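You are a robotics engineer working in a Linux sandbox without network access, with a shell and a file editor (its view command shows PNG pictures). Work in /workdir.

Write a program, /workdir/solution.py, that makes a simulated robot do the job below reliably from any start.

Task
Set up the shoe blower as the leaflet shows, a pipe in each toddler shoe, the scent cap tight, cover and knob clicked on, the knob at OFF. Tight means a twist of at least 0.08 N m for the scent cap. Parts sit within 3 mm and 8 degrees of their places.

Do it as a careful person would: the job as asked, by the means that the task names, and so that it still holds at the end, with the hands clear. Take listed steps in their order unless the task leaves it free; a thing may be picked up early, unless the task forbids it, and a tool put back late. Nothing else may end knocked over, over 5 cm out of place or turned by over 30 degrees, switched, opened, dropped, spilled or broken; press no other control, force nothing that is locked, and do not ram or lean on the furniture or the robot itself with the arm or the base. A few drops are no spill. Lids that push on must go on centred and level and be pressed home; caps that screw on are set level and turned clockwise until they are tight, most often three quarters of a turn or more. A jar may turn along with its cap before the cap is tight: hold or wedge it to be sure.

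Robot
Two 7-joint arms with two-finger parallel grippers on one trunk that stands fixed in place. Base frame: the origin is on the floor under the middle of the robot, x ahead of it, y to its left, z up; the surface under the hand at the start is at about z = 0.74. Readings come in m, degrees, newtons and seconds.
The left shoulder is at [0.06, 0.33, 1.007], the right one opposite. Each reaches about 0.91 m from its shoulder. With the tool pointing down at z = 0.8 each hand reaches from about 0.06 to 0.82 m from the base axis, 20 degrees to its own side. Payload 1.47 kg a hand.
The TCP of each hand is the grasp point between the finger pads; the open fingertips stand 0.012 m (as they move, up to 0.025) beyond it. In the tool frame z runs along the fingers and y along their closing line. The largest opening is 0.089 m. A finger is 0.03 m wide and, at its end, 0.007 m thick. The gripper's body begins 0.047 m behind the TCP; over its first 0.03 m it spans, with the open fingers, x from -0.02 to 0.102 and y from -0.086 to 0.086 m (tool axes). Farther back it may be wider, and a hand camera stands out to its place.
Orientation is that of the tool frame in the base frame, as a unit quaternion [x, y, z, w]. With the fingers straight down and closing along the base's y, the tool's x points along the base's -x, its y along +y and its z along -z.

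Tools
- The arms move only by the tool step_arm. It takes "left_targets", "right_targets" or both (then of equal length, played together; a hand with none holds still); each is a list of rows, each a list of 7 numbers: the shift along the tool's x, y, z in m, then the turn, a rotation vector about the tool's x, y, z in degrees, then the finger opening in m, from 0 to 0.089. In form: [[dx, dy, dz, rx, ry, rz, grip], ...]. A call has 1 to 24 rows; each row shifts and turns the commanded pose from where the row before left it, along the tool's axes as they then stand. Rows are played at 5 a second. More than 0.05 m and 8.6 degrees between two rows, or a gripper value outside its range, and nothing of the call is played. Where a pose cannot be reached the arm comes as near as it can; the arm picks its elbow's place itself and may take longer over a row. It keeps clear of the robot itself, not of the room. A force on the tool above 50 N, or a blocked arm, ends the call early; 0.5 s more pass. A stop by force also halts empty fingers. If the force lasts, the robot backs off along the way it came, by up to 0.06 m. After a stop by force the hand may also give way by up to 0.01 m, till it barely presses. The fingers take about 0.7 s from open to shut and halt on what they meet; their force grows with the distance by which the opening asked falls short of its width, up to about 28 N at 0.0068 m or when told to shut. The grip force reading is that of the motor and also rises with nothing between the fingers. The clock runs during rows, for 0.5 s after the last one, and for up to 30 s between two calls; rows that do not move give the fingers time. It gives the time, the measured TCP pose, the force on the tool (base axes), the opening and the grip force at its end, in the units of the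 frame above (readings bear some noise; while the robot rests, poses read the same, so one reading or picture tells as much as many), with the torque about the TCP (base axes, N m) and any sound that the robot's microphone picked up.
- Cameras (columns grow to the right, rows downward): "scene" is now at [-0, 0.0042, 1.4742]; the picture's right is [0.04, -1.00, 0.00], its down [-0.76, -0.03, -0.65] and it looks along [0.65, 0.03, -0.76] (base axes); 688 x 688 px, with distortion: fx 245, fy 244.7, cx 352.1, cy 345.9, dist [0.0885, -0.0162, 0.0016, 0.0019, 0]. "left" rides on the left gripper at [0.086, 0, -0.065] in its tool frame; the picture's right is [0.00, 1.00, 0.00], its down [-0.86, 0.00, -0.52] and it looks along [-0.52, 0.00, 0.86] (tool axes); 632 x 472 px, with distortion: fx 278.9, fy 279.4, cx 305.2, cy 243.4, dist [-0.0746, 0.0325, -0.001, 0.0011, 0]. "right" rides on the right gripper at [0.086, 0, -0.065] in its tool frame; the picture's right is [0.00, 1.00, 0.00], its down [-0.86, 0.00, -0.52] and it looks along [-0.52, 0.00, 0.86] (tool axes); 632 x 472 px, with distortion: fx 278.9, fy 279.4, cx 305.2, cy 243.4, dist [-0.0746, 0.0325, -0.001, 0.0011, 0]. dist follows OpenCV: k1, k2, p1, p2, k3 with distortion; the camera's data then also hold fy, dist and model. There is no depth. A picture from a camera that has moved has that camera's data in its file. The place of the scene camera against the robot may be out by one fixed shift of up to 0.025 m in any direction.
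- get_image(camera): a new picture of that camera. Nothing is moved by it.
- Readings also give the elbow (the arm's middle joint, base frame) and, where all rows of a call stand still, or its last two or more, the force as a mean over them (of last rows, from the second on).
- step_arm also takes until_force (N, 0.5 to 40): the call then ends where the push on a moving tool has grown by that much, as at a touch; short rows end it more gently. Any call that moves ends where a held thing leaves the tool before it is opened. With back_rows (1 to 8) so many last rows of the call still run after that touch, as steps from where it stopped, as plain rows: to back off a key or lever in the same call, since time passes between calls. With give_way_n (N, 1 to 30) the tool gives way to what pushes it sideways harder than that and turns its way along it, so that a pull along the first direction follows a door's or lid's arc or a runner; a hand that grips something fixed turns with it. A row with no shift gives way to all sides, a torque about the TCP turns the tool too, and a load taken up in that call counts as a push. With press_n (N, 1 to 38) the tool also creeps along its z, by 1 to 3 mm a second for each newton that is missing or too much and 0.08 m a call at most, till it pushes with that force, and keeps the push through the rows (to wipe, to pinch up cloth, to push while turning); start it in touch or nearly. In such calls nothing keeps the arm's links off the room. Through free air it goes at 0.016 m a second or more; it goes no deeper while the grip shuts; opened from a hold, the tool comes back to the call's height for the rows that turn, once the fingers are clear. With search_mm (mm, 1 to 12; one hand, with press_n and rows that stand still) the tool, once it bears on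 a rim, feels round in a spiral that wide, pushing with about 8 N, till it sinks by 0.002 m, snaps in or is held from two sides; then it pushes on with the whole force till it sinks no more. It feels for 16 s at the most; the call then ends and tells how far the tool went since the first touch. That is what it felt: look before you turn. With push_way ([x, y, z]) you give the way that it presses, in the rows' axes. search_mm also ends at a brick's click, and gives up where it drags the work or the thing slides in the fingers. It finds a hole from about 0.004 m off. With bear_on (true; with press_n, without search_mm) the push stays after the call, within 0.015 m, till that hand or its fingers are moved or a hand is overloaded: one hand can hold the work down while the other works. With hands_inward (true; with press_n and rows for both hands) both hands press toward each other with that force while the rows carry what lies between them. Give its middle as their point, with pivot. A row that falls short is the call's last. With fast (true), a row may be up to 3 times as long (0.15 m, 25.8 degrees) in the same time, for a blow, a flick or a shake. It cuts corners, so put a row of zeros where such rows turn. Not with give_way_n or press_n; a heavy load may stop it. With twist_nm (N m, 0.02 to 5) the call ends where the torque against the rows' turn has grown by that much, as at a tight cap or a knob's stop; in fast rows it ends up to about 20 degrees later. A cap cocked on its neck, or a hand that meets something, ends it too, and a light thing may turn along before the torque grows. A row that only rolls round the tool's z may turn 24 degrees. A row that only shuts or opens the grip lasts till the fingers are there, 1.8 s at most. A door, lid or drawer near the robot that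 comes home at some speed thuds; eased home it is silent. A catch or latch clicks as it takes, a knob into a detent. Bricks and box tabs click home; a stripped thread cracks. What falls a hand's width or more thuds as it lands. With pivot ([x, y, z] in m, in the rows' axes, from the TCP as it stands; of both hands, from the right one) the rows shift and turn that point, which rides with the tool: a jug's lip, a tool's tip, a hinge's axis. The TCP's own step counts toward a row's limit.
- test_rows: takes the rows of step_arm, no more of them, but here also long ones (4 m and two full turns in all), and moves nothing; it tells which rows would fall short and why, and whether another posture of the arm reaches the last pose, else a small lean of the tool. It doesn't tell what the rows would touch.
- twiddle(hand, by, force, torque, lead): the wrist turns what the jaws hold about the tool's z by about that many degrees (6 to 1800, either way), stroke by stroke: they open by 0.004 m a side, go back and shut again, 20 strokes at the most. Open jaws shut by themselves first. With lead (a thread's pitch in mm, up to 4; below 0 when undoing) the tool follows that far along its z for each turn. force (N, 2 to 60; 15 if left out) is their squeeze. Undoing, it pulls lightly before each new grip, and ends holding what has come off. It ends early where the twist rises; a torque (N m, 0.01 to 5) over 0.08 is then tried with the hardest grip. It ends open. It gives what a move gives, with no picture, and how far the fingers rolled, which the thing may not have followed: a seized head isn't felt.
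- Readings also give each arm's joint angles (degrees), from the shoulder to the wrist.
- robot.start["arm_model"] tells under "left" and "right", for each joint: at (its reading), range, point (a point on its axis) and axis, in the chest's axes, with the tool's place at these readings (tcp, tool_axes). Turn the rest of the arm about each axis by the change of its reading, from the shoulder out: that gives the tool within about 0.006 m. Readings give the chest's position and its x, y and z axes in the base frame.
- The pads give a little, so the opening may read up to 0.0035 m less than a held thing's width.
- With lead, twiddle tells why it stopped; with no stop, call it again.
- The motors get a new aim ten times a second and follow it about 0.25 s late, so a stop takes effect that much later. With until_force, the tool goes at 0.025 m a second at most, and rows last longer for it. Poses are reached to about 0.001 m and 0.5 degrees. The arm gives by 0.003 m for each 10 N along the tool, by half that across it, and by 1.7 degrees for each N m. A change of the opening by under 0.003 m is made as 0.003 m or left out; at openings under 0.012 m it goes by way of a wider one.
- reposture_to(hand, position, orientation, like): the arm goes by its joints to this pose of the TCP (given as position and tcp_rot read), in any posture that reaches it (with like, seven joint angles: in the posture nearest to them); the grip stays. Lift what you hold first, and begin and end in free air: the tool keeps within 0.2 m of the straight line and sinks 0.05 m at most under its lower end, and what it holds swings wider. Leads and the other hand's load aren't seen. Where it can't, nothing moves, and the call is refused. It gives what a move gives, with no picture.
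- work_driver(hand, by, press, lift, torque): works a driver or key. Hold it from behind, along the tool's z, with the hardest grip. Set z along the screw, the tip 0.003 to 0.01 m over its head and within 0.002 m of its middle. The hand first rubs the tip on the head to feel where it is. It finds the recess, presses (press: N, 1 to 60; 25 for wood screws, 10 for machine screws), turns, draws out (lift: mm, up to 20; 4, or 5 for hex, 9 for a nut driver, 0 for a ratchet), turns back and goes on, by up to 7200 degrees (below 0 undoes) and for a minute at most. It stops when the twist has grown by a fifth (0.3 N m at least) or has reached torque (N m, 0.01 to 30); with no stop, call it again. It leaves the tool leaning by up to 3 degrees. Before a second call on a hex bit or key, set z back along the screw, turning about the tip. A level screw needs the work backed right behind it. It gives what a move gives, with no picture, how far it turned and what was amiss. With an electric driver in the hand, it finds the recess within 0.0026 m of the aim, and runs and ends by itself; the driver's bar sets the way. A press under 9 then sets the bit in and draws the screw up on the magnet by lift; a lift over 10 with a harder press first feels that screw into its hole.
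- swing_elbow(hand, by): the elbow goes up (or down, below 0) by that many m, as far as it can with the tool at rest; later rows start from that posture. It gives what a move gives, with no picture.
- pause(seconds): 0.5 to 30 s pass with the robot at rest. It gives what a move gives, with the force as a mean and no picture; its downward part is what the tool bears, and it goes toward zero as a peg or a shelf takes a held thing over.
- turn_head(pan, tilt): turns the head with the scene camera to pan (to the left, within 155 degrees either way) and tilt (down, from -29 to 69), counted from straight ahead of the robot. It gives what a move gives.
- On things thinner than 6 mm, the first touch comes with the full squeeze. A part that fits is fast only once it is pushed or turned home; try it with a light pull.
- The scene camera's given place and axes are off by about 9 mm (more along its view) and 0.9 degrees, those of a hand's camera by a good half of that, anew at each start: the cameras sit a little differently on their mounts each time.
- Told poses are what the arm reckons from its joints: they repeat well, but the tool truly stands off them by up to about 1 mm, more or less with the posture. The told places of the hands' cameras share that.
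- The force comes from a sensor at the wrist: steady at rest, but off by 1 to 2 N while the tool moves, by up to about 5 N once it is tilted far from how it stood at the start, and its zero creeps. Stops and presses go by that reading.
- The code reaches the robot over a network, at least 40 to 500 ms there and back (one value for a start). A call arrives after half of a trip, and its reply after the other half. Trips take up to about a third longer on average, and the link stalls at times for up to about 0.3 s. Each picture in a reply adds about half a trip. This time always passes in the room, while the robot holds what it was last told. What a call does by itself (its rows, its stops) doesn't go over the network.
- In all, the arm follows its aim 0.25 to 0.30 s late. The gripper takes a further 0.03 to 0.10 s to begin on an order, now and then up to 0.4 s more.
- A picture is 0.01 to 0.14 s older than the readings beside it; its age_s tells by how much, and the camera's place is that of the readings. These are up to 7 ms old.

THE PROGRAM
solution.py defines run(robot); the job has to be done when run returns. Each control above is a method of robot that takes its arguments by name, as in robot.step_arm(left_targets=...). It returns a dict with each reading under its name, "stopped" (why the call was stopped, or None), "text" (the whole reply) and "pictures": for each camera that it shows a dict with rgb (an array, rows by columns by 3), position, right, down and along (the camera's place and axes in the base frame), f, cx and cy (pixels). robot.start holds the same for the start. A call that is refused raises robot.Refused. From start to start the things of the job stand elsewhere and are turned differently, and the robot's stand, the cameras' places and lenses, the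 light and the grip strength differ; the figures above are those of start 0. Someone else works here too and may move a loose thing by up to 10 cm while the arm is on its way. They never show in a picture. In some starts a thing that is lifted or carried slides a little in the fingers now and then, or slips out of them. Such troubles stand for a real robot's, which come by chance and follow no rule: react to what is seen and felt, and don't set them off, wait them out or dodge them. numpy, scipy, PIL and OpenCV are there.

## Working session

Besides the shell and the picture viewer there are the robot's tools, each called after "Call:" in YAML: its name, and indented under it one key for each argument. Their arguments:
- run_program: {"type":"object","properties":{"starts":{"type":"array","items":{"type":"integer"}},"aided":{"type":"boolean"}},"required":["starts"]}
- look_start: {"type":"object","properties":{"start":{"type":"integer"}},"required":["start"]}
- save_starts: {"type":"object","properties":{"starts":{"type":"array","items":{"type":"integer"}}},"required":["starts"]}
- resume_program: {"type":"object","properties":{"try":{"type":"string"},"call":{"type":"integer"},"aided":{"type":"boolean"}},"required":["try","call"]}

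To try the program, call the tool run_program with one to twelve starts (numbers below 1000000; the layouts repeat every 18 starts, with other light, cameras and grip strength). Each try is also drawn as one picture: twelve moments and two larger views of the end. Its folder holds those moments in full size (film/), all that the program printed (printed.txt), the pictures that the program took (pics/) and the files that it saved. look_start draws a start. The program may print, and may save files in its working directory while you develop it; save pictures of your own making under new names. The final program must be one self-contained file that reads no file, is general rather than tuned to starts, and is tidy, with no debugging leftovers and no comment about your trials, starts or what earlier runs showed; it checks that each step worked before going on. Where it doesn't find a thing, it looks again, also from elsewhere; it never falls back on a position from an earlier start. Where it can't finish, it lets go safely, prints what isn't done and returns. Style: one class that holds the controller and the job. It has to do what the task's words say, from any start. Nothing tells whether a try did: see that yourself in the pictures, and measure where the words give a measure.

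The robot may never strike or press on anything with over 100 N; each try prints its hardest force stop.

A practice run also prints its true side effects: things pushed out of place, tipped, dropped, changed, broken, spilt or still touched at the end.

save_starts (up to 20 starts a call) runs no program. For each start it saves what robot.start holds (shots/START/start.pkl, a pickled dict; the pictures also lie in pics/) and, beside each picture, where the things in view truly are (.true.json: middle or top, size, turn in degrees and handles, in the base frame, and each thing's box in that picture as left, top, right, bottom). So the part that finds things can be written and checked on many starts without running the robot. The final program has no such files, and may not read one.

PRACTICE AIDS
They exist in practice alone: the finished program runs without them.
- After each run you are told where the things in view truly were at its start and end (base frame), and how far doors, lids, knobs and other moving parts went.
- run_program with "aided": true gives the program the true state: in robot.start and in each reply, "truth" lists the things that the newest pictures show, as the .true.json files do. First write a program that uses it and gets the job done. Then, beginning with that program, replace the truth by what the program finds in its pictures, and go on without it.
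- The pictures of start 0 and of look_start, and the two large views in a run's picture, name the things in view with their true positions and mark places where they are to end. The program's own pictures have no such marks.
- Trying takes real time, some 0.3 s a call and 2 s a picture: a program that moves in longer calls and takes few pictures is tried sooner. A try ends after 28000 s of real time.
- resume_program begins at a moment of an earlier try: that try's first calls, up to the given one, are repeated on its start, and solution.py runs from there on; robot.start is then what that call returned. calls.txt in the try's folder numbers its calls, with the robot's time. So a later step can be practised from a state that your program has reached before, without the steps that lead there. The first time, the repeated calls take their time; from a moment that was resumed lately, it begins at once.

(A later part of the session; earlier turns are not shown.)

```bash
cd /workdir; sed -n 290,497p dev/p6_job.py
```

```text
        self.move_blower(blend(*poses, 0.5))
        for kind in PARTS:
            self.find(kind, apply(self.blower.pose, ZONES), ZONE_SIZE, 0.07)
        self.things += spot_tray(self.views, self.things)
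        for kind in PARTS:
            alike = self.all_of(kind) or [thing for thing in self.things if thing.kind not in SHOES] or [self.blower]
            self.search(kind, np.median([thing.pose[:3, 3] for thing in alike], 0))

    def all_of(self, kind):
        return [thing for thing in self.things if thing.kind is kind]

    def find(self, kind, spots, size, height):
        """Adds the missing things of a kind that the fresh pictures show around these spots."""
        missing, found = kind.count - len(self.all_of(kind)), []
        for spot in spots:
            views = [view for view in self.views if shows(view, spot)][-6:]
            if len(views) > 1 and missing:
                found += seek(kind, views, spot - size, spot + size + height * UP, self.things, missing)
        for thing in sorted(filter(self.can_rest, found), key=lambda thing: -thing.score)[:missing]:
            self.things.append(thing)
            thing.pose = self.rested(kind, thing.pose)

    def find_seated(self, kind):
        """Adds the missing things of a kind that the fresh pictures show in empty seats."""
        for seat in self.seats:
            views = [view for view in self.views if shows(view, seat.pose[:3, 3])][-4:]
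            empty = seat.kind is kind and all(gap(thing.pose, seat.pose)[0] > 0.03 for thing in self.all_of(kind))
            if empty and seat.tries and len(views) > 1 and len(self.all_of(kind)) < kind.count:
                score, pose = best_fit(kind.mesh, views, self.screens(None), seated_guesses(seat))
                if score > 1.1 * kind.least:
                    self.things.append(Record(kind=kind, score=score, pose=turned_to_marks(kind, pose, views) if kind is KNOB else pose))

    def can_rest(self, thing):
        """Whether something bears a thing up, other than the leaflet, whose drawings look like the parts."""
        points = apply(thing.pose, thing.kind.mesh.skin)
        x, y, _ = apply(inverse(self.blower.pose), points).mean(0)
        borne = points[:, 2].min() < TABLE + 0.016 or self.scene().tree.query(points)[0].min() < 6 * MM
        return borne and (x < 0.11 or abs(y) > 0.225)

    def rested(self, kind, pose):
        on_mat = np.all(np.abs((inverse(self.blower.pose) @ pose)[:2, 3] + (0.12, 0)) < (0.1, 0.215))
        return pose if kind is PIPE else rested(kind, pose, [TABLE + MAT] if on_mat else SUPPORTS)

    def search(self, kind, near):
        """Looks until all things of a kind are known: first around a point, then all over the table."""
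        near = np.r_[near[:2], TABLE]
        spots = apply(self.blower.pose, lattice((-0.32, -0.1, 0.12), np.arange(-0.5, 0.5, 0.23), [0]))
        spots = sorted(spots, key=lambda spot: np.linalg.norm(spot - near))
        for spot, looks in ((near, 6), *((spot, 3) for spot in spots)):
            for _ in range(looks):
                if len(self.all_of(kind)) == kind.count:
                    return
                view = self.look(spot + 0.02 * UP, self.views, 0.29)
                self.views = self.views[-9:] + [view] * (view is not None)
                if sum(shows(view, spot) for view in self.views) > 2:
                    self.find_seated(kind)
                    self.find(kind, [spot], np.array([0.2, 0.2, 0]), 0.12)
        if len(self.all_of(kind)) < kind.count:
            raise RuntimeError(f"a {kind.name} wasn't found")

    def lose(self, thing, trouble):
        """Forgets a thing, so that it will be sought anew."""
        self.things, self.views, self.last_seen[thing.kind.name] = self.others(thing), [], thing.pose[:3, 3]
        self.unseat(thing)
        raise RuntimeError(trouble)

    def unseat(self, thing, but=None):
        for seat in self.seats:
            if seat.part is thing and seat is not but:
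                seat.part, seat.done = None, False

    def relocate(self, thing, views, guesses):
        """Fits a thing anew; one that the pictures don't bear out is lost."""
        score, thing.pose = best_fit(thing.kind.mesh, views, self.screens(thing), guesses)
        if score < 0.75 * thing.kind.least:
            self.lose(thing, "it isn't where it was")
        if thing.kind is KNOB:
            thing.pose = turned_to_marks(KNOB, thing.pose, views)

    def examine(self, part, place, views):
        """Sees from two sides how a part has come to rest at a place."""
        point = apply(part.pose, part.kind.mesh.skin).mean(0)
        while len(views) < 2:
            views.append(self.look(point, views, 0.2))
            if views[-1] is None:
                raise RuntimeError("it can't be seen")
        if place.kind or place.depth:
            seen = self.blower_near(point, views)
            if np.linalg.norm((apply(seen @ inverse(self.blower.pose), point[None])[0] - point)[:2]) > 2.5 * MM:
                self.move_blower(seen)
            for view in views:
                self.anchor(view, point)
        guesses = [(part.pose, LOOSE, FINE), (part.pose, LOOSE, WIDE)]
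        if part.kind is not PIPE and place.depth:
            guesses = [(shift(0, 0, part.pose[2, 3] - place.pose[2, 3]) @ place.pose, GUIDED, WIDE[2:]), *seated_guesses(place), *guesses]
        elif part.kind is not PIPE:
            guesses = [(self.rested(part.kind, part.pose), SLID, WIDE[2:]), *guesses]
        self.relocate(part, views, guesses)
        if not place.depth:
            part.pose = self.rested(part.kind, part.pose)

    # ------------------------------------------------------------ carrying

    def stations(self, thing):
        """Poses in which a part can be set down for a new grasp; a toppled shoe is set so that it tips back on its sole."""
        scene, front = self.scene(thing), apply(self.blower.pose, np.array([[-0.3, 0.0, 0.0]]))[0] * (1, 0, 1)
        spots = front + lattice((0, -0.04, -0.08), np.arange(-0.2, 0.21, 0.04), [0])
        room = np.minimum(scene.tree.query(spots)[0], np.linalg.norm(thing.kind.hull, axis=1).max() / 2 + 0.05)
        spot = shift(spots[np.argmax(room - 0.1 * np.linalg.norm(spots - front, axis=1))])
        stations = [make_place(spot @ stance) for stance in (TIPPED if is_toppled(thing) else thing.kind.stances)]
        if thing.kind is PIPE and all(seat.done for seat in self.seats if seat.kind is not PIPE):
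            stations += [make_place(seat.pose @ spin(2, turn), seat.depth)
                         for seat in self.seats if seat.kind is PIPE and not seat.done for turn in (0, 45, -45, 90, -90)]
        skin = thing.kind.mesh.skin[::4]
        skin = skin[skin[:, 0] < -0.03] if thing.kind is PIPE else skin
        return [station for station in stations if scene.tree.query(apply(station.pose, skin), distance_upper_bound=0.01)[0].min() > 3 * MM]

    def route(self, seat, part, *ignored):
        """The first carry of a part toward a seat; the cover may also be laid on leaning away from the leaflet."""
        lean = shift(0, 0, -0.0145) @ spin(1, -3.5) @ shift(0, 0, 0.0145)
        goals = [seat] + [Record(**{**vars(seat), "pose": seat.pose @ lean, "flaw": 1.0})] * (seat.kind is COVER)
        goals, stations = (self.stations(part), []) if is_toppled(part) else (goals, self.stations(part))
        return first_carry(part, goals, stations, self.scene(part, *ignored))

    def spare(self, kind):
        return [thing for thing in self.all_of(kind) if not any(seat.done and seat.part is thing for seat in self.seats)]

    def plan(self, seat):
        parts = [seat.part] if seat.part else self.spare(seat.kind)
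        carry = min((self.route(seat, part) for part in parts), key=lambda carry: carry.cost)
        seat.part = carry.thing
        return carry if np.isfinite(carry.cost) else self.clearing(seat)

    def clearing(self, seat):
        """A carry that takes a neighbour out of the way of a seat's part."""
        part = seat.part
        loose = [thing for kind in PARTS for thing in (self.all_of(kind) if kind is PIPE else self.spare(kind)) if thing is not part]
        near = sorted(loose, key=lambda thing: thing.kind.tree.query((inverse(thing.pose) @ part.pose)[:3, 3])[0])[:5]
        for group in [[thing] for thing in near] + [near[:count] for count in range(2, 6)]:
            if np.isfinite(self.route(seat, part, *group).cost):
                for thing in reversed(group):
                    carry = first_carry(thing, self.stations(thing), [], self.scene(thing))
                    if np.isfinite(carry.cost):
                        return carry
        self.lose(part, "no grasp brings it to its place")

    def reach_for(self, carry):
        """Brings the open fingers round a part, fitting it anew on the way."""
        hand, thing, grasp = carry.hand, carry.thing, carry.grasp
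        thing.pose, views = carry.start, []
        self.travel(hand, thing.pose @ grasp.pose @ shift(0, 0, -STAND_OFF))
        self.set_grip(hand, grasp.opening)
        for back in (STAND_OFF, 0.035):
            self.settle(hand, thing.pose @ grasp.pose @ shift(0, 0, -back))
            views.append(self.snap(hand))
            self.relocate(thing, views, [(carry.start, RESTING, FINE), (carry.start, SLID, WIDE)])
            distance, angle = gap(thing.pose, carry.start)
            if distance > 5 * MM or angle > 10:
                self.lose(thing, "it has moved")
        self.views, aim, idle = [], thing.pose @ grasp.pose, self.force(hand)
        self.settle(hand, aim @ shift(0, 0, -0.035))
        if self.glide(hand, aim, 4 * MM, until_force=4):
            self.ease(hand, idle)
            if gap(self.tool(hand), aim)[0] > 4 * MM:
                self.withdraw(hand)
                self.lose(thing, "the fingers met something")
        carry.edges = imprint(self.snap(hand), thing.kind.mesh, thing.pose, self.screens(thing))

    def take(self, carry):
        """Shuts the fingers on a part."""
        hand, thing, grasp = carry.hand, carry.thing, carry.grasp
        self.set_grip(hand, 0.0)
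        self.stay(hand, 1)
        if abs(self.state[hand + "_gripper_width"] - grasp.width + MM) > 3.5 * MM + 0.1 * grasp.width:
            self.set_grip(hand, grasp.opening)
            self.withdraw(hand)
            self.lose(thing, "the fingers didn't close on it as they should")
        hold = inverse(self.tool(hand)) @ thing.pose
        self.load = Record(hand=hand, thing=thing, grasp=grasp, edges=squeezed(carry.edges, hold[1, :3], thing.kind.give), hold=hold, start=thing.pose)

    def lift(self):
        """Lifts the held part; one that stands in a seat is set straight first."""
        load = self.load
        for seat in self.seats:
            if seat.kind is PIPE is load.thing.kind and gap(seat.pose, load.start)[0] < 0.012:
                self.glide(load.hand, seat.pose @ spin(2, yaw_of(inverse(seat.pose) @ load.start)) @ inverse(load.hold))
        self.glide(load.hand, shift(0, 0, 0.025) @ self.tool(load.hand), 6 * MM)
        self.glide(load.hand, shift(0, 0, 0.035) @ self.tool(load.hand))

    def take_aim(self, place, end):
        """Sees how the part lies in the fingers, and returns the tool's pose that brings it to an end pose."""
        load = self.load
        view = self.snap(load.hand)
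        load.thing.pose = held_fit(load.edges, view, view.tool @ load.hold)
        load.hold = inverse(view.tool) @ load.thing.pose
        change = self.anchor(view, place.pose[:3, 3]) if place.kind or place.depth else np.eye(4)
        return inverse(change) @ end @ inverse(load.hold)

    def easiest_end(self, places):
        """The place, and the part's pose there, that suits the present hold best."""
        load = self.load
        ends = np.array([place.pose for place in places])[:, None] @ load.thing.kind.twins
        effort = efforts(np.concatenate(ends) @ inverse(load.hold), load.grasp.opening, self.scene(), hands=[load.hand])[0]
        if not np.isfinite(effort.min()):
            raise RuntimeError("it can't be put down as it is held")
        place, twin = np.unravel_index(effort.argmin(), ends.shape[:2])
        return places[place], ends[place, twin]
```

```bash
cd /workdir; cat dev/p0_head.py dev/p1_kin.py dev/p5_plan.py
```

```text
"""Sets up the shoe blower from its leaflet with two arms and their hand cameras."""
import re
from contextlib import suppress
from itertools import islice, product
from types import SimpleNamespace as Record

import cv2
import numpy as np
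from scipy.ndimage import gaussian_filter, maximum_filter
from scipy.spatial import cKDTree
from scipy.spatial.transform import Rotation

MM = 0.001
HANDS = ("left", "right")
UP = np.array([0.0, 0.0, 1.0])
OPEN = 0.089


# ---------------------------------------------------------------- poses (4 x 4 matrices)

def spin(axis, degrees):
    """Turn about x, y or z (axis 0, 1 or 2); an array of angles gives an array of poses."""
    angle = np.radians(degrees)
    i, j = (axis + 1) % 3, (axis + 2) % 3
    pose = np.tile(np.eye(4), np.shape(angle) + (1, 1))
    pose[..., i, i] = pose[..., j, j] = np.cos(angle)
    pose[..., j, i] = np.sin(angle)
    pose[..., i, j] = -np.sin(angle)
    return pose


def shift(*offset):
    offset = np.asarray(offset[0] if len(offset) == 1 else offset, float)
    pose = np.tile(np.eye(4), offset.shape[:-1] + (1, 1))
    pose[..., :3, 3] = offset
    return pose


def pose_of(position, rotation):
    pose = shift(position)
    pose[..., :3, :3] = rotation
    return pose


def inverse(pose):
    back = np.swapaxes(pose[..., :3, :3], -1, -2)
    return pose_of(-(back @ pose[..., :3, 3:])[..., 0], back)


def apply(pose, points):
    return points @ np.swapaxes(pose[..., :3, :3], -1, -2) + pose[..., None, :3, 3]


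def twist(change):
    """The pose of a small change: three shifts and a rotation vector."""
    return pose_of(change[..., :3], Rotation.from_rotvec(change[..., 3:]).as_matrix())


def unit(vectors):
    return vectors / np.maximum(np.linalg.norm(vectors, axis=-1, keepdims=True), 1e-12)


def wrap(degrees):
    return (degrees + 180.0) % 360.0 - 180.0


def gap(a, b):
    """Distance and angle in degrees between two poses."""
    cosine = (np.sum(a[..., :3, :3] * b[..., :3, :3], axis=(-1, -2)) - 1) / 2
    return np.linalg.norm(a[..., :3, 3] - b[..., :3, 3], axis=-1), np.degrees(np.arccos(np.clip(cosine, -1, 1)))


def blend(a, b, share):
    turn = Rotation.from_matrix(a[:3, :3].T @ b[:3, :3]).as_rotvec()
    return pose_of(a[:3, 3] + share * (b[:3, 3] - a[:3, 3]), a[:3, :3] @ Rotation.from_rotvec(share * turn).as_matrix())


def turn_onto(a, b):
    """The least rotation that takes one direction onto another."""
    axis = np.cross(a, b)
    return Rotation.from_rotvec(unit(axis) * np.arctan2(np.linalg.norm(axis), a @ b)).as_matrix()


def tilt_of(pose):
    return np.degrees(np.arccos(np.clip(pose[..., 2, 2], -1, 1)))


def lean_of(pose):
    """The tilt of the z axis, whichever end is up."""
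    return 90 - abs(tilt_of(pose) - 90)


def yaw_of(pose):
    return np.degrees(np.arctan2(pose[..., 1, 0], pose[..., 0, 0]))


def hand_at(position, heading=0.0, pitch=0.0):
    """Tool pose with the fingers down, leaning by pitch toward heading, the camera behind them."""
    return shift(position) @ spin(2, heading) @ spin(1, 180.0 - np.asarray(pitch))


# ---------------------------------------------------------------- the arms

SHOULDER = {"left": np.array([0.06, 0.33, 1.007]), "right": np.array([0.06, -0.33, 1.007])}
SIDE = {"left": 1.0, "right": -1.0}
UPPER_ARM = np.array([0.0525, 0.0, 0.293])
FOREARM = np.array([-0.0775, 0.0, 0.3425])
WRIST = np.array([-0.076, 0.0, 0.2468])
LOWEST = np.array([-175.0, -116.0, -175.0, -3.0, -175.0, -95.0, -175.0])
HIGHEST = np.array([175.0, 118.0, 175.0, 181.0, 175.0, 178.0, 175.0])


def forward(hand, joints):
    """Tool pose and the chain of link ends (shoulder, elbow, wrist, flange) at these joint angles."""
    q = np.moveaxis(np.asarray(joints, float), -1, 0)
    roll = -SIDE[hand] * q
    elbow = shift(SHOULDER[hand]) @ spin(2, roll[0]) @ spin(1, q[1]) @ spin(2, roll[2]) @ shift(UPPER_ARM) @ spin(1, q[3])
    wrist = elbow @ shift(FOREARM) @ spin(2, roll[4]) @ spin(1, q[5])
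    tool = wrist @ shift(WRIST) @ spin(2, roll[6] + 180.0)
    chain = [np.broadcast_to(shift(SHOULDER[hand]), tool.shape), elbow, elbow @ shift(FOREARM[0], 0, 0.06), wrist,
             tool @ shift(0, 0, -WRIST[2]), tool @ shift(0, 0, -0.13)]
    return tool, np.stack([link[..., :3, 3] for link in chain], -2)


def postures(hand, tools, step=4.0):
    """All postures that reach the tool poses, sampled along the last joint, each with its strain."""
    last = np.arange(-172.0, 172.1, step)
    frame = np.asarray(tools)[..., None, None, :, :] @ spin(2, -180.0 - last)[:, None]
    axes = frame[..., :3, :3]
    wrist = frame[..., :3, 3] - axes @ WRIST - SHOULDER[hand]
    upper, fore = np.linalg.norm(UPPER_ARM), np.linalg.norm(FOREARM)
    straight = np.arctan2(UPPER_ARM[0], UPPER_ARM[2]) - np.arctan2(FOREARM[0], FOREARM[2])
    with np.errstate(invalid="ignore"):
        q4 = straight + np.arccos((np.sum(wrist ** 2, -1) - upper ** 2 - fore ** 2) / (2 * upper * fore))
        across = UPPER_ARM[0] * np.cos(q4) - UPPER_ARM[2] * np.sin(q4) + FOREARM[0]
        along = UPPER_ARM[0] * np.sin(q4) + UPPER_ARM[2] * np.cos(q4) + FOREARM[2]
        a, b, c = np.moveaxis((wrist[..., None, :] @ axes)[..., 0, :], -1, 0)
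        q6 = np.array([1.0, -1.0]) * np.arccos(along / np.hypot(a, c)) - np.arctan2(a, c)
        q5 = np.arctan2(0.0, across) - np.arctan2(b, a * np.cos(q6) + c * np.sin(q6))
        q4, q5, q6 = np.degrees(np.broadcast_arrays(q4, q5, q6))
        arm = frame @ spin(1, -q6) @ spin(2, -q5) @ spin(1, -q4)
        q1 = np.degrees(np.arctan2(arm[..., 1, 2], arm[..., 0, 2]))
        q3 = np.degrees(np.arctan2(arm[..., 2, 1], -arm[..., 2, 0]))
        q = np.stack(np.broadcast_arrays(q1, tilt_of(arm), q3, q4, wrap(q5), wrap(q6), last[:, None]), -1)
        q[..., ::2] *= -SIDE[hand]
        elbow = arm[..., :3, :3] @ UPPER_ARM
        outward = SIDE[hand] * np.sum(unit(np.cross(UP, wrist)) * arm[..., :3, 2], -1)
        q = np.stack([q, wrap(q * (1, -1, 1, 1, 1, 1, 1) + (180, 0, 180, 0, 0, 0, 0))], -2)
        margin = np.minimum(q - LOWEST, HIGHEST - q).min(-1)
        strain = (4 * (outward[..., None] - 0.2) ** 2 + (q[..., 4] / 90) ** 2 + np.maximum(0, 1 - margin / 25) ** 2 * 2
                  + np.maximum(0, (62 - q[..., 3]) / 9) ** 2 + np.maximum(0, (25 - q[..., 5]) / 30) ** 2
                  + np.maximum(0, 1 - np.abs(q[..., 1]) / 12) ** 2 + np.maximum(0, np.abs(q[..., 0]) / 90 - 1) ** 2)
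        usable = (margin > 4) & (q[..., 3] > 36) & (np.abs(q[..., 4]) < 110) & ((elbow[..., 2] > 0.02) & (outward > -0.45))[..., None]
    shape = q.shape[:-4] + (-1,)
    return q.reshape(shape + (7,)), np.where(usable, strain, np.inf).reshape(shape)

# ---------------------------------------------------------------- grasps

PITCHES = (-40, -30, -20, -10, 0, 10, 20, 30)
ROUND = spin(2, np.arange(0, 360, 15))
HALF_TURN = spin(2, [0, 180])
STAND_OFF, HOVER = 0.07, 0.04


def pinch(frame, width, flaw, pitch=0.0, slide=0.0, depth=0.0, spare=12):
    """A grasp across the frame's y axis, with finger tips that end so deep beyond its origin."""
    pose = frame @ hand_at((0, 0, 0), 0, pitch) @ shift(-slide * MM, 0, depth * MM - reach_of(width * MM))
    return Record(pose=pose, width=width * MM, opening=min((width + spare) * MM, OPEN), flaw=flaw + (pitch / 40) ** 2)


def upright_pinches(width, low, slide, pitches=PITCHES, frames=(np.eye(4),)):
    """Grasps about a part's z axis whose lowest corner is at a given height; slide moves that corner toward the axis."""
    sines = np.sin(np.radians(pitches))
    return [pinch(frame @ shift(0, 0, (low + (15 - slide * abs(sine)) * abs(sine)) * MM), width, 0, pitch, slide * sine)
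            for frame in frames for pitch, sine in zip(pitches, sines)]


def lying_pinches(width, places=(0, 12, -12), frames=(np.eye(4),)):
    """Grasps that come from beside a part's z axis, for one that lies in a tight place."""
    return [pinch(frame @ shift(0, 0, z * MM), width, -2, pitch, depth=5, spare=8) for frame, z, pitch in product(frames, places, (-90, -80))]


def shoe_pinches():
    """Grasps across a shoe, and from sole to collar for one that lies on its side."""
    across = [pinch(shift(x * MM, 0, 0.026) @ spin(2, heading) @ spin(0, roll), 44, flaw + (roll / 14) ** 2, pitch, depth=10, spare=20)
              for (x, flaw), heading, roll, pitch in product(
                  ((-20, 0), (-45, 1.5), (5, 1)), (0, 180), (-38, -27, -14, 0, 14, 27, 38), (-45, -30, -15, 0, 15, 30))]
    return across + [pinch(shift(-0.03, 0, 0.027) @ spin(2, heading) @ spin(0, roll), 54, 0, pitch, depth=6, spare=22)
                     for heading, roll, pitch in product((0, 180), (-90, 90), (-30, -15, 0, 15))]


def pipe_pinches():
    bar = [pinch(shift(x * MM, 0, 0) @ spin(2, heading) @ spin(0, roll), 21, flaw + (heading == 0) + (roll / 45) ** 2, pitch, depth=depth)
           for (x, flaw), heading, (roll, depth), pitch in product(
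               ((-28, 0), (-55, 1)), (0, 180), [(roll, 9 - abs(roll) / 15) for roll in range(-90, 91, 15)], (-30, -15, 0, 15))]
    leg = [pinch(shift(-0.085, 0, -0.036) @ spin(2, heading), 21, 1.5, pitch, slide=-3 * np.sign(pitch))
           for heading, pitch in product((90, -90), (-75, -65, -55, 55, 65))]
    return bar + leg


def around_z(stance, step=30, period=360):
    return list(spin(2, np.arange(0, period, step)) @ stance)


def grounded(kind, stances):
    return [shift(0, 0, -apply(stance, kind.hull)[:, 2].min()) @ stance for stance in stances]


def teach(kind, grasps, twins, stances, give=0.0):
    """Gives a kind its grasps, its symmetries, the poses in which it can be set down at the origin, and its give in a grip."""
    kind.grasps, kind.twins, kind.stances, kind.give = grasps, np.array(twins), grounded(kind, stances), give


UPRIGHT, LYING, END_FOR_END = np.eye(4), spin(1, 90), spin(0, [0, 180])
ACROSS, EITHER_END = (spin(2, 90),), np.concatenate(END_FOR_END[:, None] @ ROUND)
teach(CARTRIDGE, upright_pinches(23.6, 6.5, 14) + upright_pinches(23.6, -16, -3, (-50, -60, -70)) + lying_pinches(23.6),
      EITHER_END, [UPRIGHT] + around_z(LYING, 60, 180))
teach(RISER, upright_pinches(30, 0, 10) + upright_pinches(30, -14, 0, (-50, -60, -70)) + lying_pinches(30),
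      EITHER_END, [UPRIGHT] + around_z(LYING, 60, 180))
teach(FILTER, upright_pinches(13.6, 7, 0, frames=ACROSS) + upright_pinches(79.8, 7, 10) + upright_pinches(79.8, -17, -3.5, (-58, -62))
      + lying_pinches(44.8, frames=spin(0, [90, -90])), np.concatenate(END_FOR_END[:, None] @ HALF_TURN),
      around_z(UPRIGHT, 30, 180) + around_z(LYING, 60, 180))
teach(KNOB, upright_pinches(31, -6.5, 14, frames=ROUND) + upright_pinches(31, -7, 4, (-52, -58), EITHER_END[::2])
      + lying_pinches(31, [0], EITHER_END[::2]), [np.eye(4)], around_z(UPRIGHT) + around_z(LYING))
teach(CAP, upright_pinches(40, -7, 10) + upright_pinches(40, -11, 0, (-52, -60), END_FOR_END) + lying_pinches(40, [0], END_FOR_END),
      ROUND, [UPRIGHT] + around_z(LYING))
teach(COVER, upright_pinches(27.8, -4, 0, frames=ACROSS) + upright_pinches(27.8, -9, 0, (-45, -55), spin(1, [0, 180]) @ ACROSS[0])
      + upright_pinches(29, -9, 0, (-45, -55), LYING @ spin(2, [90, -90])), HALF_TURN, around_z(UPRIGHT, 30, 180) + around_z(spin(0, 90)))
teach(PIPE, pipe_pinches(), [np.eye(4)], [pose for side in (90, -90) for pose in around_z(spin(0, side) @ shift(0.04, 0, 0.02), 45)])
for shoe in SHOES:
    teach(shoe, shoe_pinches(), [np.eye(4)], around_z(UPRIGHT, 45), give=0.13)
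TIPPED = grounded(RED_SHOE, around_z(spin(0, 40), 45) + around_z(spin(0, -40), 45))


# ---------------------------------------------------------------- room to move

BEHIND_FINGERS = np.array([((75, -25, -100), (110, 25, -62)), ((-58, -25, -120), (-33, 25, -83))])
CORNERS = np.array(list(product((0, 1), repeat=3)))
DETOURS = [(0.0, ()), *product((0.0, 0.04, 0.09, 0.16), ((0.5,), (0.15, 0.85), (0.0, 0.5, 1.0), (0.0, 0.25, 0.5, 0.75, 1.0)))]
LEAFLET = apply(shift(0.116, 0, 0.114) @ spin(1, 30), lattice([0], range(-210, 211, 10), range(0, 330, 10)) * MM)
FURNITURE = np.r_[LEAFLET, block((114, -234, 0), (290, 234, 112), spacing=8 * MM).skin, lattice(range(-212, -28, 8), range(-212, 213, 8), [6]) * MM]
WALLS = np.array([(-1, 0, 0, 0.35), (0, -1, 0, 0.595)])
TRUNK = lattice([0], [0], np.arange(0.7, 1.55, 0.02))


def scene_of(things):
    """Points on everything that the hands must keep clear of; the finger tips may brush the mat and the tray."""
    points = np.concatenate([TRUNK] + [
        apply(thing.pose, np.r_[thing.kind.mesh.skin, FURNITURE] if thing.kind is BLOWER else thing.kind.mesh.skin[::3]) for thing in things])
    walls = np.reshape([WALLS @ inverse(thing.pose) for thing in things if thing.kind is BLOWER], (-1, 4))
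    points[points[:, 2] < TABLE + 9 * MM, 2] -= 3 * MM
    return Record(points=points, tree=cKDTree(points), walls=walls)


def wall_clearance(points, scene):
    return np.min(points @ scene.walls[:, :3].T + scene.walls[:, 3], -1, initial=np.inf)


def clearances(tools, opening, scene, floor=TABLE, far=0.03):
    """For each tool pose, how far each box of the gripper stays from the scene and from the floor."""
    boxes = np.r_[hand_blocks(opening), BEHIND_FINGERS] * MM
    corners = apply(tools, (boxes[:, :1] + CORNERS * (boxes[:, 1:] - boxes[:, :1])).reshape(-1, 3))
    points = scene.points[np.all((scene.points > corners.min((0, 1)) - far) & (scene.points < corners.max((0, 1)) + far), 1)]
    floors = np.where(boxes[:, 1, 2] > reach_of(opening) - 0.02, floor - 3 * MM, TABLE + 0.01)
    least = np.minimum(corners[..., 2] - np.repeat(floors, 8), wall_clearance(corners, scene)).reshape(len(tools), -1, 8).min(-1, initial=far)
    local = apply(inverse(tools).astype(np.float32), points.astype(np.float32))
    which, index = np.nonzero(np.all((local > boxes.min((0, 1)) - far) & (local < boxes.max((0, 1)) + far), -1))
    local = local[which, index]
    for box, (low, high) in enumerate(boxes):
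        np.minimum.at(least[:, box], which, np.linalg.norm(np.maximum(np.maximum(low - local, local - high), 0), axis=1))
    return least


def arm_clearance(chain, scene):
    """How far the arm's links stay from the scene and the table."""
    points = np.concatenate([chain[..., 1:-1, :] + share * np.diff(chain[..., 1:, :], axis=-2) for share in (0, 0.33, 0.67)], -2)
    return np.min([scene.tree.query(points, distance_upper_bound=0.15)[0], points[..., 2] - TABLE, wall_clearance(points, scene)], (0, -1)) - 0.05


def strains(hand, tools, scene):
    """The least strain with which an arm reaches each tool pose."""
    joints, strain = postures(hand, tools, 8.0)
    best, strain = joints[np.arange(len(tools)), strain.argmin(1)], strain.min(1)
    usable = np.isfinite(strain)
    strain[usable] += np.where(arm_clearance(forward(hand, best[usable])[1], scene) > 0.012, 0, np.inf)
    return strain


def efforts(tools, opening, scene, floor=TABLE, hands=HANDS):
    """For each hand, how hard it is to come to each tool pose, work there and leave; infinite where it can't."""
    effort = np.tile(np.where(tools[:, 2, 2] < -0.1, 0.0, np.inf), (len(hands), 1))
    for poses, weight in ((tools, 3.0), (shift(0, 0, 1.5 * HOVER) @ tools, 0.0), (tools @ shift(0, 0, -STAND_OFF), 0.0)):
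        for row, hand in zip(effort, hands):
            index = np.flatnonzero(np.isfinite(row))
            row[index] += strains(hand, poses[index], scene) / 3 if len(index) else 0
        index = np.flatnonzero(np.isfinite(effort.min(0)))
        for some in np.array_split(index, len(index) // 40 + 1) if len(index) else ():
            room = clearances(poses[some], opening, scene, floor, 0.01)
            effort[:, some] += np.where(room.min(1) > 1.5 * MM, weight * np.sum((1 - room / 0.01) ** 2, 1), np.inf)
    return effort


def grasp_efforts(kind, pose, scene):
    """The efforts of a part's grasps at one pose, by hand, twin and grasp."""
    tools = pose @ kind.twins[:, None] @ np.array([grasp.pose for grasp in kind.grasps])
    openings = np.array([grasp.opening for grasp in kind.grasps])
    floor = np.clip(apply(pose, kind.hull)[:, 2].min(), TABLE, TABLE + 8 * MM)
    effort = np.full((2,) + tools.shape[:2], np.inf)
    for opening in np.unique(openings):
        chosen = np.broadcast_to(openings == opening, tools.shape[:2])
        effort[:, chosen] = efforts(tools[chosen], opening, scene, floor)
    return effort


def first_carry(thing, goals, stations, scene):
    """The first carry of the cheapest way to bring a part to one of its goals, setting it down at stations if need be."""
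    kind, carry = thing.kind, 3.0 + np.array([grasp.flaw for grasp in thing.kind.grasps])
    here, there = grasp_efforts(kind, thing.pose, scene), [grasp_efforts(kind, goal.pose, scene) for goal in goals]
    places, onward = goals, np.array([goal.flaw for goal in goals])
    if np.min(here.min(1) + np.min(there, 2) + carry) > 7.5:
        places, there = goals + stations, there + [grasp_efforts(kind, station.pose, scene) for station in stations]
        least = np.min(there, 2)
        links = np.min(least[:, None] + least + carry, (2, 3))[len(goals):]
        onward = np.r_[onward, np.full(len(stations), np.inf)]
        for _ in range(2):
            onward[len(goals):] = np.min(links + onward, 1)
    total = here.min(1) + np.min(there, 2) + carry + onward[:, None, None]
    place, side, grasp = np.unravel_index(total.argmin(), total.shape)
    return Record(cost=total.min(), thing=thing, hand=HANDS[side], grasp=kind.grasps[grasp], place=places[place],
                  start=thing.pose @ kind.twins[here[side, :, grasp].argmin()],
                  end=places[place].pose @ kind.twins[there[place][side, :, grasp].argmin()])


def drawn_to(hand, joints, position):
    """Joint angles near these that bring the tool to a position."""
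    weights = np.array([1, 1, 1, 1, 0.4, 0.4, 0.1])
    for _ in range(5):
        places = forward(hand, joints + np.r_[np.zeros((1, 7)), np.diag(weights)])[0][:, :3, 3]
        slopes = (places[1:] - places[0]).T
        step = slopes.T @ np.linalg.solve(slopes @ slopes.T + 1e-6 * np.eye(3), position - places[0])
        joints = np.clip(joints + weights * step, LOWEST + 3, HIGHEST - 3)
    return joints


def joint_path(hand, first, last, height, shares):
    """Postures from the first to the last, by way of some that hold the tool so much above the higher end."""
    a, b = forward(hand, [first, last])[0][:, :3, 3]
    level = max(a[2], b[2], min(max(a[2], b[2]) + height, TABLE + 0.45))
    return [first, *[drawn_to(hand, first + share * (last - first), np.r_[a[:2] + share * (b - a)[:2], level])
                     for share in shares], last]


def is_free(hand, path, opening, load, scene):
    """Whether the arm, the gripper and its load stay clear along a path; near its ends they may be as close as they are there."""
    pieces = [np.linspace(a, b, int(np.abs(b - a).max() / 3) + 6) for a, b in zip(path, path[1:])]
    for piece in pieces:
        places = forward(hand, piece)[0][:, :3, 3]
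        astray = np.linalg.norm(places - np.linspace(places[0], places[-1], len(places)), axis=1)
        if astray.max() > 0.15 or places[:, 2].min() < min(places[0, 2], places[-1, 2]) - 0.035:
            return False
    tools, chain = forward(hand, np.concatenate(pieces))
    rooms = [arm_clearance(chain, scene), clearances(tools, opening, scene).min(1)]
    if len(load):
        points = apply(tools, load)
        rooms.append(np.minimum(scene.tree.query(points, distance_upper_bound=0.03)[0], points[..., 2] - TABLE - 8 * MM).min(1))
    gone = [np.linalg.norm(tools[:, :3, 3] - tools[end, :3, 3], axis=1) for end in (0, -1)]
    return all(np.all(room > np.minimum(0.025, np.minimum(room[0] + 0.2 * gone[0], room[-1] + 0.2 * gone[1]) - 3 * MM)) for room in rooms)
```

```bash
cd /workdir; cat dev/c4.py dev/dbg.py
```

```text
exec(open('/workdir/dev/h5.py').read().split("if __name__=='__main__':\n    v=pic")[0])
def drawn2(hand,joints,position,way,w):
    weights=np.array([1,1,1,1,.6,1,.1])
    for _ in range(6):
        T=forward(hand,joints+np.r_[np.zeros((1,7)),np.diag(weights)])[0]; places=np.c_[T[:,:3,3],w*T[:,:3,2]]
        slopes=(places[1:]-places[0]).T
        step=slopes.T@np.linalg.solve(slopes@slopes.T+1e-6*np.eye(6),np.r_[position,w*way]-places[0])
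        joints=np.clip(joints+weights*step,LOWEST+3,HIGHEST-3)
    return joints
def path2(w):
  def f(hand,first,last,height,shares):
    A,B=forward(hand,[first,last])[0]; a,b=A[:3,3],B[:3,3]; level=max(a[2],b[2],min(max(a[2],b[2])+height,TABLE+.45))
    return [first,*[drawn2(hand,first+s*(last-first),np.r_[a[:2]+s*(b-a)[:2],level],unit(A[:3,2]+s*(B-A)[:3,2]),w) for s in shares],last]
  return f
v=pic(55,324); j=fake(v); sc=j.scene(); Q={'left':[],'right':[]}
for f in glob.glob('/workdir/runs/020*/moves.txt'):
    L=open(f).read().split('\n')
    for l,n in zip(L,L[1:]):
        m=re.search(r'repo (\w).*(\[-?\d+, -?\d+, -?\d+, -?\d+, .*\])',l)
        if m and 'repo' not in n: Q['left' if m[1]=='l' else 'right'].append(eval(m[2]))

def way(hand,a,goal,fn):
    joints,strain=postures(hand,goal,2.0); strain=strain+np.abs(joints-a).sum(1)/300
    return next((joints[i] for i,d in product(np.argsort(strain)[:12:4],DETOURS) if np.isfinite(strain[i]) and is_free(hand,fn(hand,a,joints[i],*d),.06,np.zeros((0,3)),sc)),None)
rng=np.random.default_rng(1); n=0; fn=path2(.05); t0=time.time()
while time.time()-t0<300 and n<500:
    hand=HANDS[n%2]; q=np.array(Q[hand],float); p=np.exp((q[:,3]>135)*2.); a,b=q[rng.choice(len(q),2,p=p/p.sum())]
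    goal=PARKING[hand] if rng.random()<.3 else forward(hand,b)[0]; A=forward(hand,a)[0]
    if n==0: a=np.array(v.state['left_joint angles']); goal=PARKING[hand]; A=forward(hand,a)[0]
    if clearances(np.array([goal,A]),.06,sc).min()<.005: continue
    n+=1
    if way(hand,a,goal,fn) is None:
        r=[]
        for rot in (A[:3,:3],goal[:3,:3],hand_at((0,0,0),yaw_of(A)+180)[:3,:3]):
            m=way(hand,a,pose_of((.45,.25*SIDE[hand],TABLE+.28),rot),fn); r.append(0 if m is None else 1 if way(hand,m,goal,fn) is None else 2)
        print(n,hand,a,V(A[:3,3]*1e3),desc(A),'->',V(goal[:3,3]*1e3),desc(goal),r)
print(n)


# ================= dev only
import os, sys, time, pickle, traceback, resource
np.set_printoptions(precision=1, suppress=True, linewidth=200, sign=' ')
TRUTH = {'pipe': ('air pipe', spin(2, 90) @ shift(.041, 0, .031)), 'riser': ('riser tube', np.eye(4)), 'cartridge': ('scent cartridge', np.eye(4)),
         'cap': ('scent cap', np.eye(4)), 'filter': ('air filter', np.eye(4)), 'cover': ('filter cover', np.eye(4)), 'knob': ('timer knob', np.eye(4)),
         'red shoe': ('red toddler shoe', shift(0, 0, -.03)), 'blue shoe': ('blue toddler shoe', shift(0, 0, -.03))}
KIND = {k.name: k for k in (*PARTS, BLOWER, TRAY)}
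def V(v): return '(' + ' '.join('%.1f' % x for x in v) + ')'
def desc(T):
    z = T[:3, 2]; return 'l%d>%d h%d' % (180 - tilt_of(T), np.degrees(np.arctan2(z[1], z[0])), wrap(yaw_of(T) + 180))
FITS, LAST = [], [0, 0]
def best_fit(mesh, views, screens, guesses, real=best_fit):
    best, g = (-1.0, None), 0
    for i, guess in enumerate(guesses):
        r = real(mesh, views, screens, [guess])
        if r[0] > 1.12 * best[0]: best, g = r, i
    LAST[:] = best[0], g; FITS.append(tuple(LAST)); return best
class Spy:
    def __init__(s, robot, job): s.r, s.job, s.n, s.start, s.Refused, s.truth, s.pic = robot, job, 0, robot.start, robot.Refused, None, 0
    def __getattr__(s, name):
        def call(**kw):
            try: r = getattr(s.r, name)(**kw)
            except s.Refused as e: s.job.log('    REFUSED', name, str(e)[:150]); raise
            s.n += 1
            if name == 'get_image':
                s.truth = r.get('truth'); s.pic += 1; p = dict(r['pictures'][kw['camera']]); p['truth'] = s.truth
                p['rgb'] = cv2.imencode('.png', p['rgb'])[1]; p['snap'] = s.job.snapshot(); p['camera'] = kw['camera']
                pickle.dump(p, open('p%03d.pkl' % s.pic, 'wb'))
            elif name != 'pause':
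                h = kw.get('hand') or ('left' if 'left_targets' in kw else 'right')
                o = {k: v for k, v in kw.items() if k in ('press_n', 'until_force', 'search_mm', 'twist_nm')}
                stop = (r['stopped'] or '').split('): ')[-1][:45]
                print(s.n, '%.0f' % r['time_s'], name[:4], h[0], o or '', V((np.array(r[h + '_position']) - s.job.origin()) * 1000), 'F', V(r[h + '_wrist_force']), 'M', r[h + '_torque'], 'w%.1f' % (r[h + '_gripper_width'] * 1000),
                      np.round(r[h + '_joint angles']).astype(int).tolist() if name[0] == 'r' else '', stop, r.get('heard') or '', file=s.job.calls)
                if r.get('heard') or stop and 'asked' not in stop: s.job.log('    !', name[:4], o, stop, r.get('heard') or '')
            return r
        return call
class Dbg(ShoeBlowerJob):
    def __init__(s, robot):
        s.calls = open('moves.txt', 'w', buffering=1); super().__init__(robot); s.robot = Spy(robot, s)
    def origin(s): return s.blower.pose[:3, 3] if s.blower else np.zeros(3)
    def log(s, *a): print('%4d %3d' % (s.state['time_s'], s.robot.n), *a)
    def snapshot(s):
        L = s.load
        return dict(things=[(t.kind.name, t.pose) for t in s.things], errors=dict(s.errors), white=dict(s.white), state={k: v for k, v in s.state.items() if k not in ('pictures', 'arm_model', 'text', 'truth')},
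                    load=L and dict(hand=L.hand, hold=L.hold, index=[t is L.thing for t in s.things].index(True)))
    def err(s, kind, pose):
        if kind.name not in TRUTH or not s.robot.truth: return ''
        name, T = TRUTH[kind.name]; c = apply(pose, inverse(T)[None, :3, 3])[0]; K = [k for k in s.robot.truth if k['name'] == name]
        if not K: return 'T?'
        k = min(K, key=lambda k: np.linalg.norm(c - k['centre'])); t = tilt_of(pose)
        return 'T' + V((c - k['centre']) * 1000) + ' t%.0f/%d' % (min(t, 180 - t) if kind.name in ('riser', 'cartridge', 'filter') else t, k['tilt'])
    def survey(s):
        t = time.process_time(); super().survey()
        s.log('SURVEY', s.blower.pose[:3, 3] * 1000, '%.2f' % yaw_of(s.blower.pose), 'cpu%d' % (time.process_time() - t), ' '.join('%s%d' % (k.kind.name[:3], k.score * 100) for k in s.things[1:]))
    def search(s, kind, near):
        if len(s.all_of(kind)) < kind.count:
            s.log('  SEARCH', kind.name, V((near - s.origin()) * 1000)); super().search(kind, near); k = s.things[-1]
            s.log('  FOUND', V((k.pose[:3, 3] - s.origin()) * 1000), 't%d' % tilt_of(k.pose), '%.2f' % k.score, s.err(kind, k.pose), 'p%d' % s.robot.pic)
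    def plan(s, seat):
        t = time.process_time(); c = super().plan(seat); g = c.grasp.pose
        s.log('PLAN', seat.kind.name, c.hand[0].upper(), '%.1f w%d' % (c.cost, c.grasp.width * 1000), V((c.start[:3, 3] - s.origin()) * 1000), desc(c.start @ g), '->',
              'seat' if c.place.kind else 'station', V((c.end[:3, 3] - s.origin()) * 1000), desc(c.end @ g), 'cpu%.0f' % (time.process_time() - t))
        return c
    def relocate(s, thing, views, guesses):
        old = thing.pose
        try: super().relocate(thing, views, guesses)
        finally: s.log('    fit', 'pick' if guesses[0][1] is RESTING else 'exam', 'p%d %.2f g%d' % (s.robot.pic, *LAST), V((thing.pose - old)[:3, 3] * 1000), '%.1f' % gap(old, thing.pose)[1], s.err(thing.kind, thing.pose))
    def take_aim(s, place, end):
        L = s.load; old = L.hold; n = len(FITS); s.aim = super().take_aim(place, end); d = Rotation.from_matrix(L.hold[:3, :3] @ old[:3, :3].T).as_rotvec(degrees=True)
        s.log('    SLIP held p%d' % s.robot.pic if gap(L.hold, old)[0] > .003 else '    fit held p%d' % s.robot.pic, V((L.hold - old)[:3, 3] * 1000), V(d), s.err(L.thing.kind, L.thing.pose)); return s.aim
    def reach_for(s, carry):
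        super().reach_for(carry); t = carry.thing; print('      imprint p%d' % s.robot.pic, len(carry.edges.points), s.err(t.kind, t.pose), file=s.calls)
    def move_blower(s, pose):
        if s.seats[0].pose is not None: s.log('  BLOWER MOVED', V((pose - s.blower.pose)[:3, 3] * 1000), '%.2f' % gap(pose, s.blower.pose)[1])
        super().move_blower(pose)
    def anchor(s, view, point):
        c = super().anchor(view, point); print('      anchor', V((apply(c, point[None])[0] - point) * 1000), file=s.calls); return c
    def press(s, hand, newtons, rows=6, **o):
        r = super().press(hand, newtons, rows, **o)
        if 'search_mm' in o: s.log('    SPIRAL', [v for k, v in s.state.items() if 'first touch' in k])
        return r
    def put(s, place, aim):
        h = s.load.hand
        try: super().put(place, aim)
        finally: s.log('  put', V((s.tool(h) - aim)[:3, 3] * 1000), '%.1f' % gap(s.tool(h), aim)[1])
    def lift(s):
        super().lift(); L = s.load
        if L.thing.kind.name in s.drops:
            s.drops.remove(L.thing.kind.name); seat = next(k for k in s.seats if not k.done); T = s.tool(L.hand); rng = np.random.default_rng(int(s.state['time_s']))
            p = T[:3, 3] + rng.uniform(.2, .6) * (seat.pose[:3, 3] - T[:3, 3]); p[0] = min(p[0], s.origin()[0] - .06) - rng.uniform(0, .1); p[2] = TABLE + .12
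            s.travel(L.hand, pose_of(p, T[:3, :3])); T = s.tool(L.hand)
            if L.thing.kind in (*SHOES, KNOB, CAP, FILTER):
                way = (T @ L.hold)[:3, 1 if L.thing.kind is FILTER else 0]; ends = [pose_of(T[:3, 3] + .02 * UP, Rotation.from_rotvec(way * a, degrees=True).as_matrix() @ T[:3, :3]) for a in (65, -65, 50, -50, 35, -35)]
                ok = np.isfinite(strains(L.hand, np.array(ends), s.scene()))
                if ok.any(): s.swing(L.hand, ends[ok.argmax()])
            s.log('DROP', L.thing.kind.name, V((s.tool(L.hand)[:3, 3] - s.origin()) * 1000), 't%d' % tilt_of(s.tool(L.hand) @ L.hold)); s.set_grip(L.hand, OPEN); s.set_grip(L.hand, 0.0); s.stay(L.hand, 2)
    def slide(s, place, end): s.log('  SLIDE'); return super().slide(place, end)
    def twist_cap(s, seat, stroke):
        a = s.tool(stroke.hand); r = super().twist_cap(seat, stroke)
        s.log('    twist', stroke.hand[0], desc(a), '%d/%d' % (r[0], stroke.angle), 'z%.1f' % ((seat.part.pose[2, 3] - TABLE) * 1000), r[1]); return r
    def push_home(s, seat): s.log('PUSH', seat.kind.name); return super().push_home(seat)
    def is_home(s, seat):
        r = super().is_home(seat); a, b, c = s.misfit(seat, seat.part); s.log('  HOME' if r else '  NOTHOME', seat.kind.name, '%.1f %.1f %.1f' % (a * 1000, b * 1000, c)); return r
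DROPPING = False
def run(robot):
    sys.stdout = open('log.txt', 'w', buffering=1); job = Dbg(robot)
    job.drops = []; print(os.getcwd())
    if DROPPING: job.drops = [k.name for k in PARTS]; job.seats = [job.seats[i] for i in (0, 1, 2, 3, 4, 5, 9, 10, 13)]
    if ONLY: job.seats = [job.seats[i] for i in ONLY]
    try: job.run()
    except Exception: traceback.print_exc(file=sys.stdout)
    job.log('END cpu %d mem %d' % (time.process_time(), resource.getrusage(resource.RUSAGE_SELF).ru_maxrss / 1024))
```

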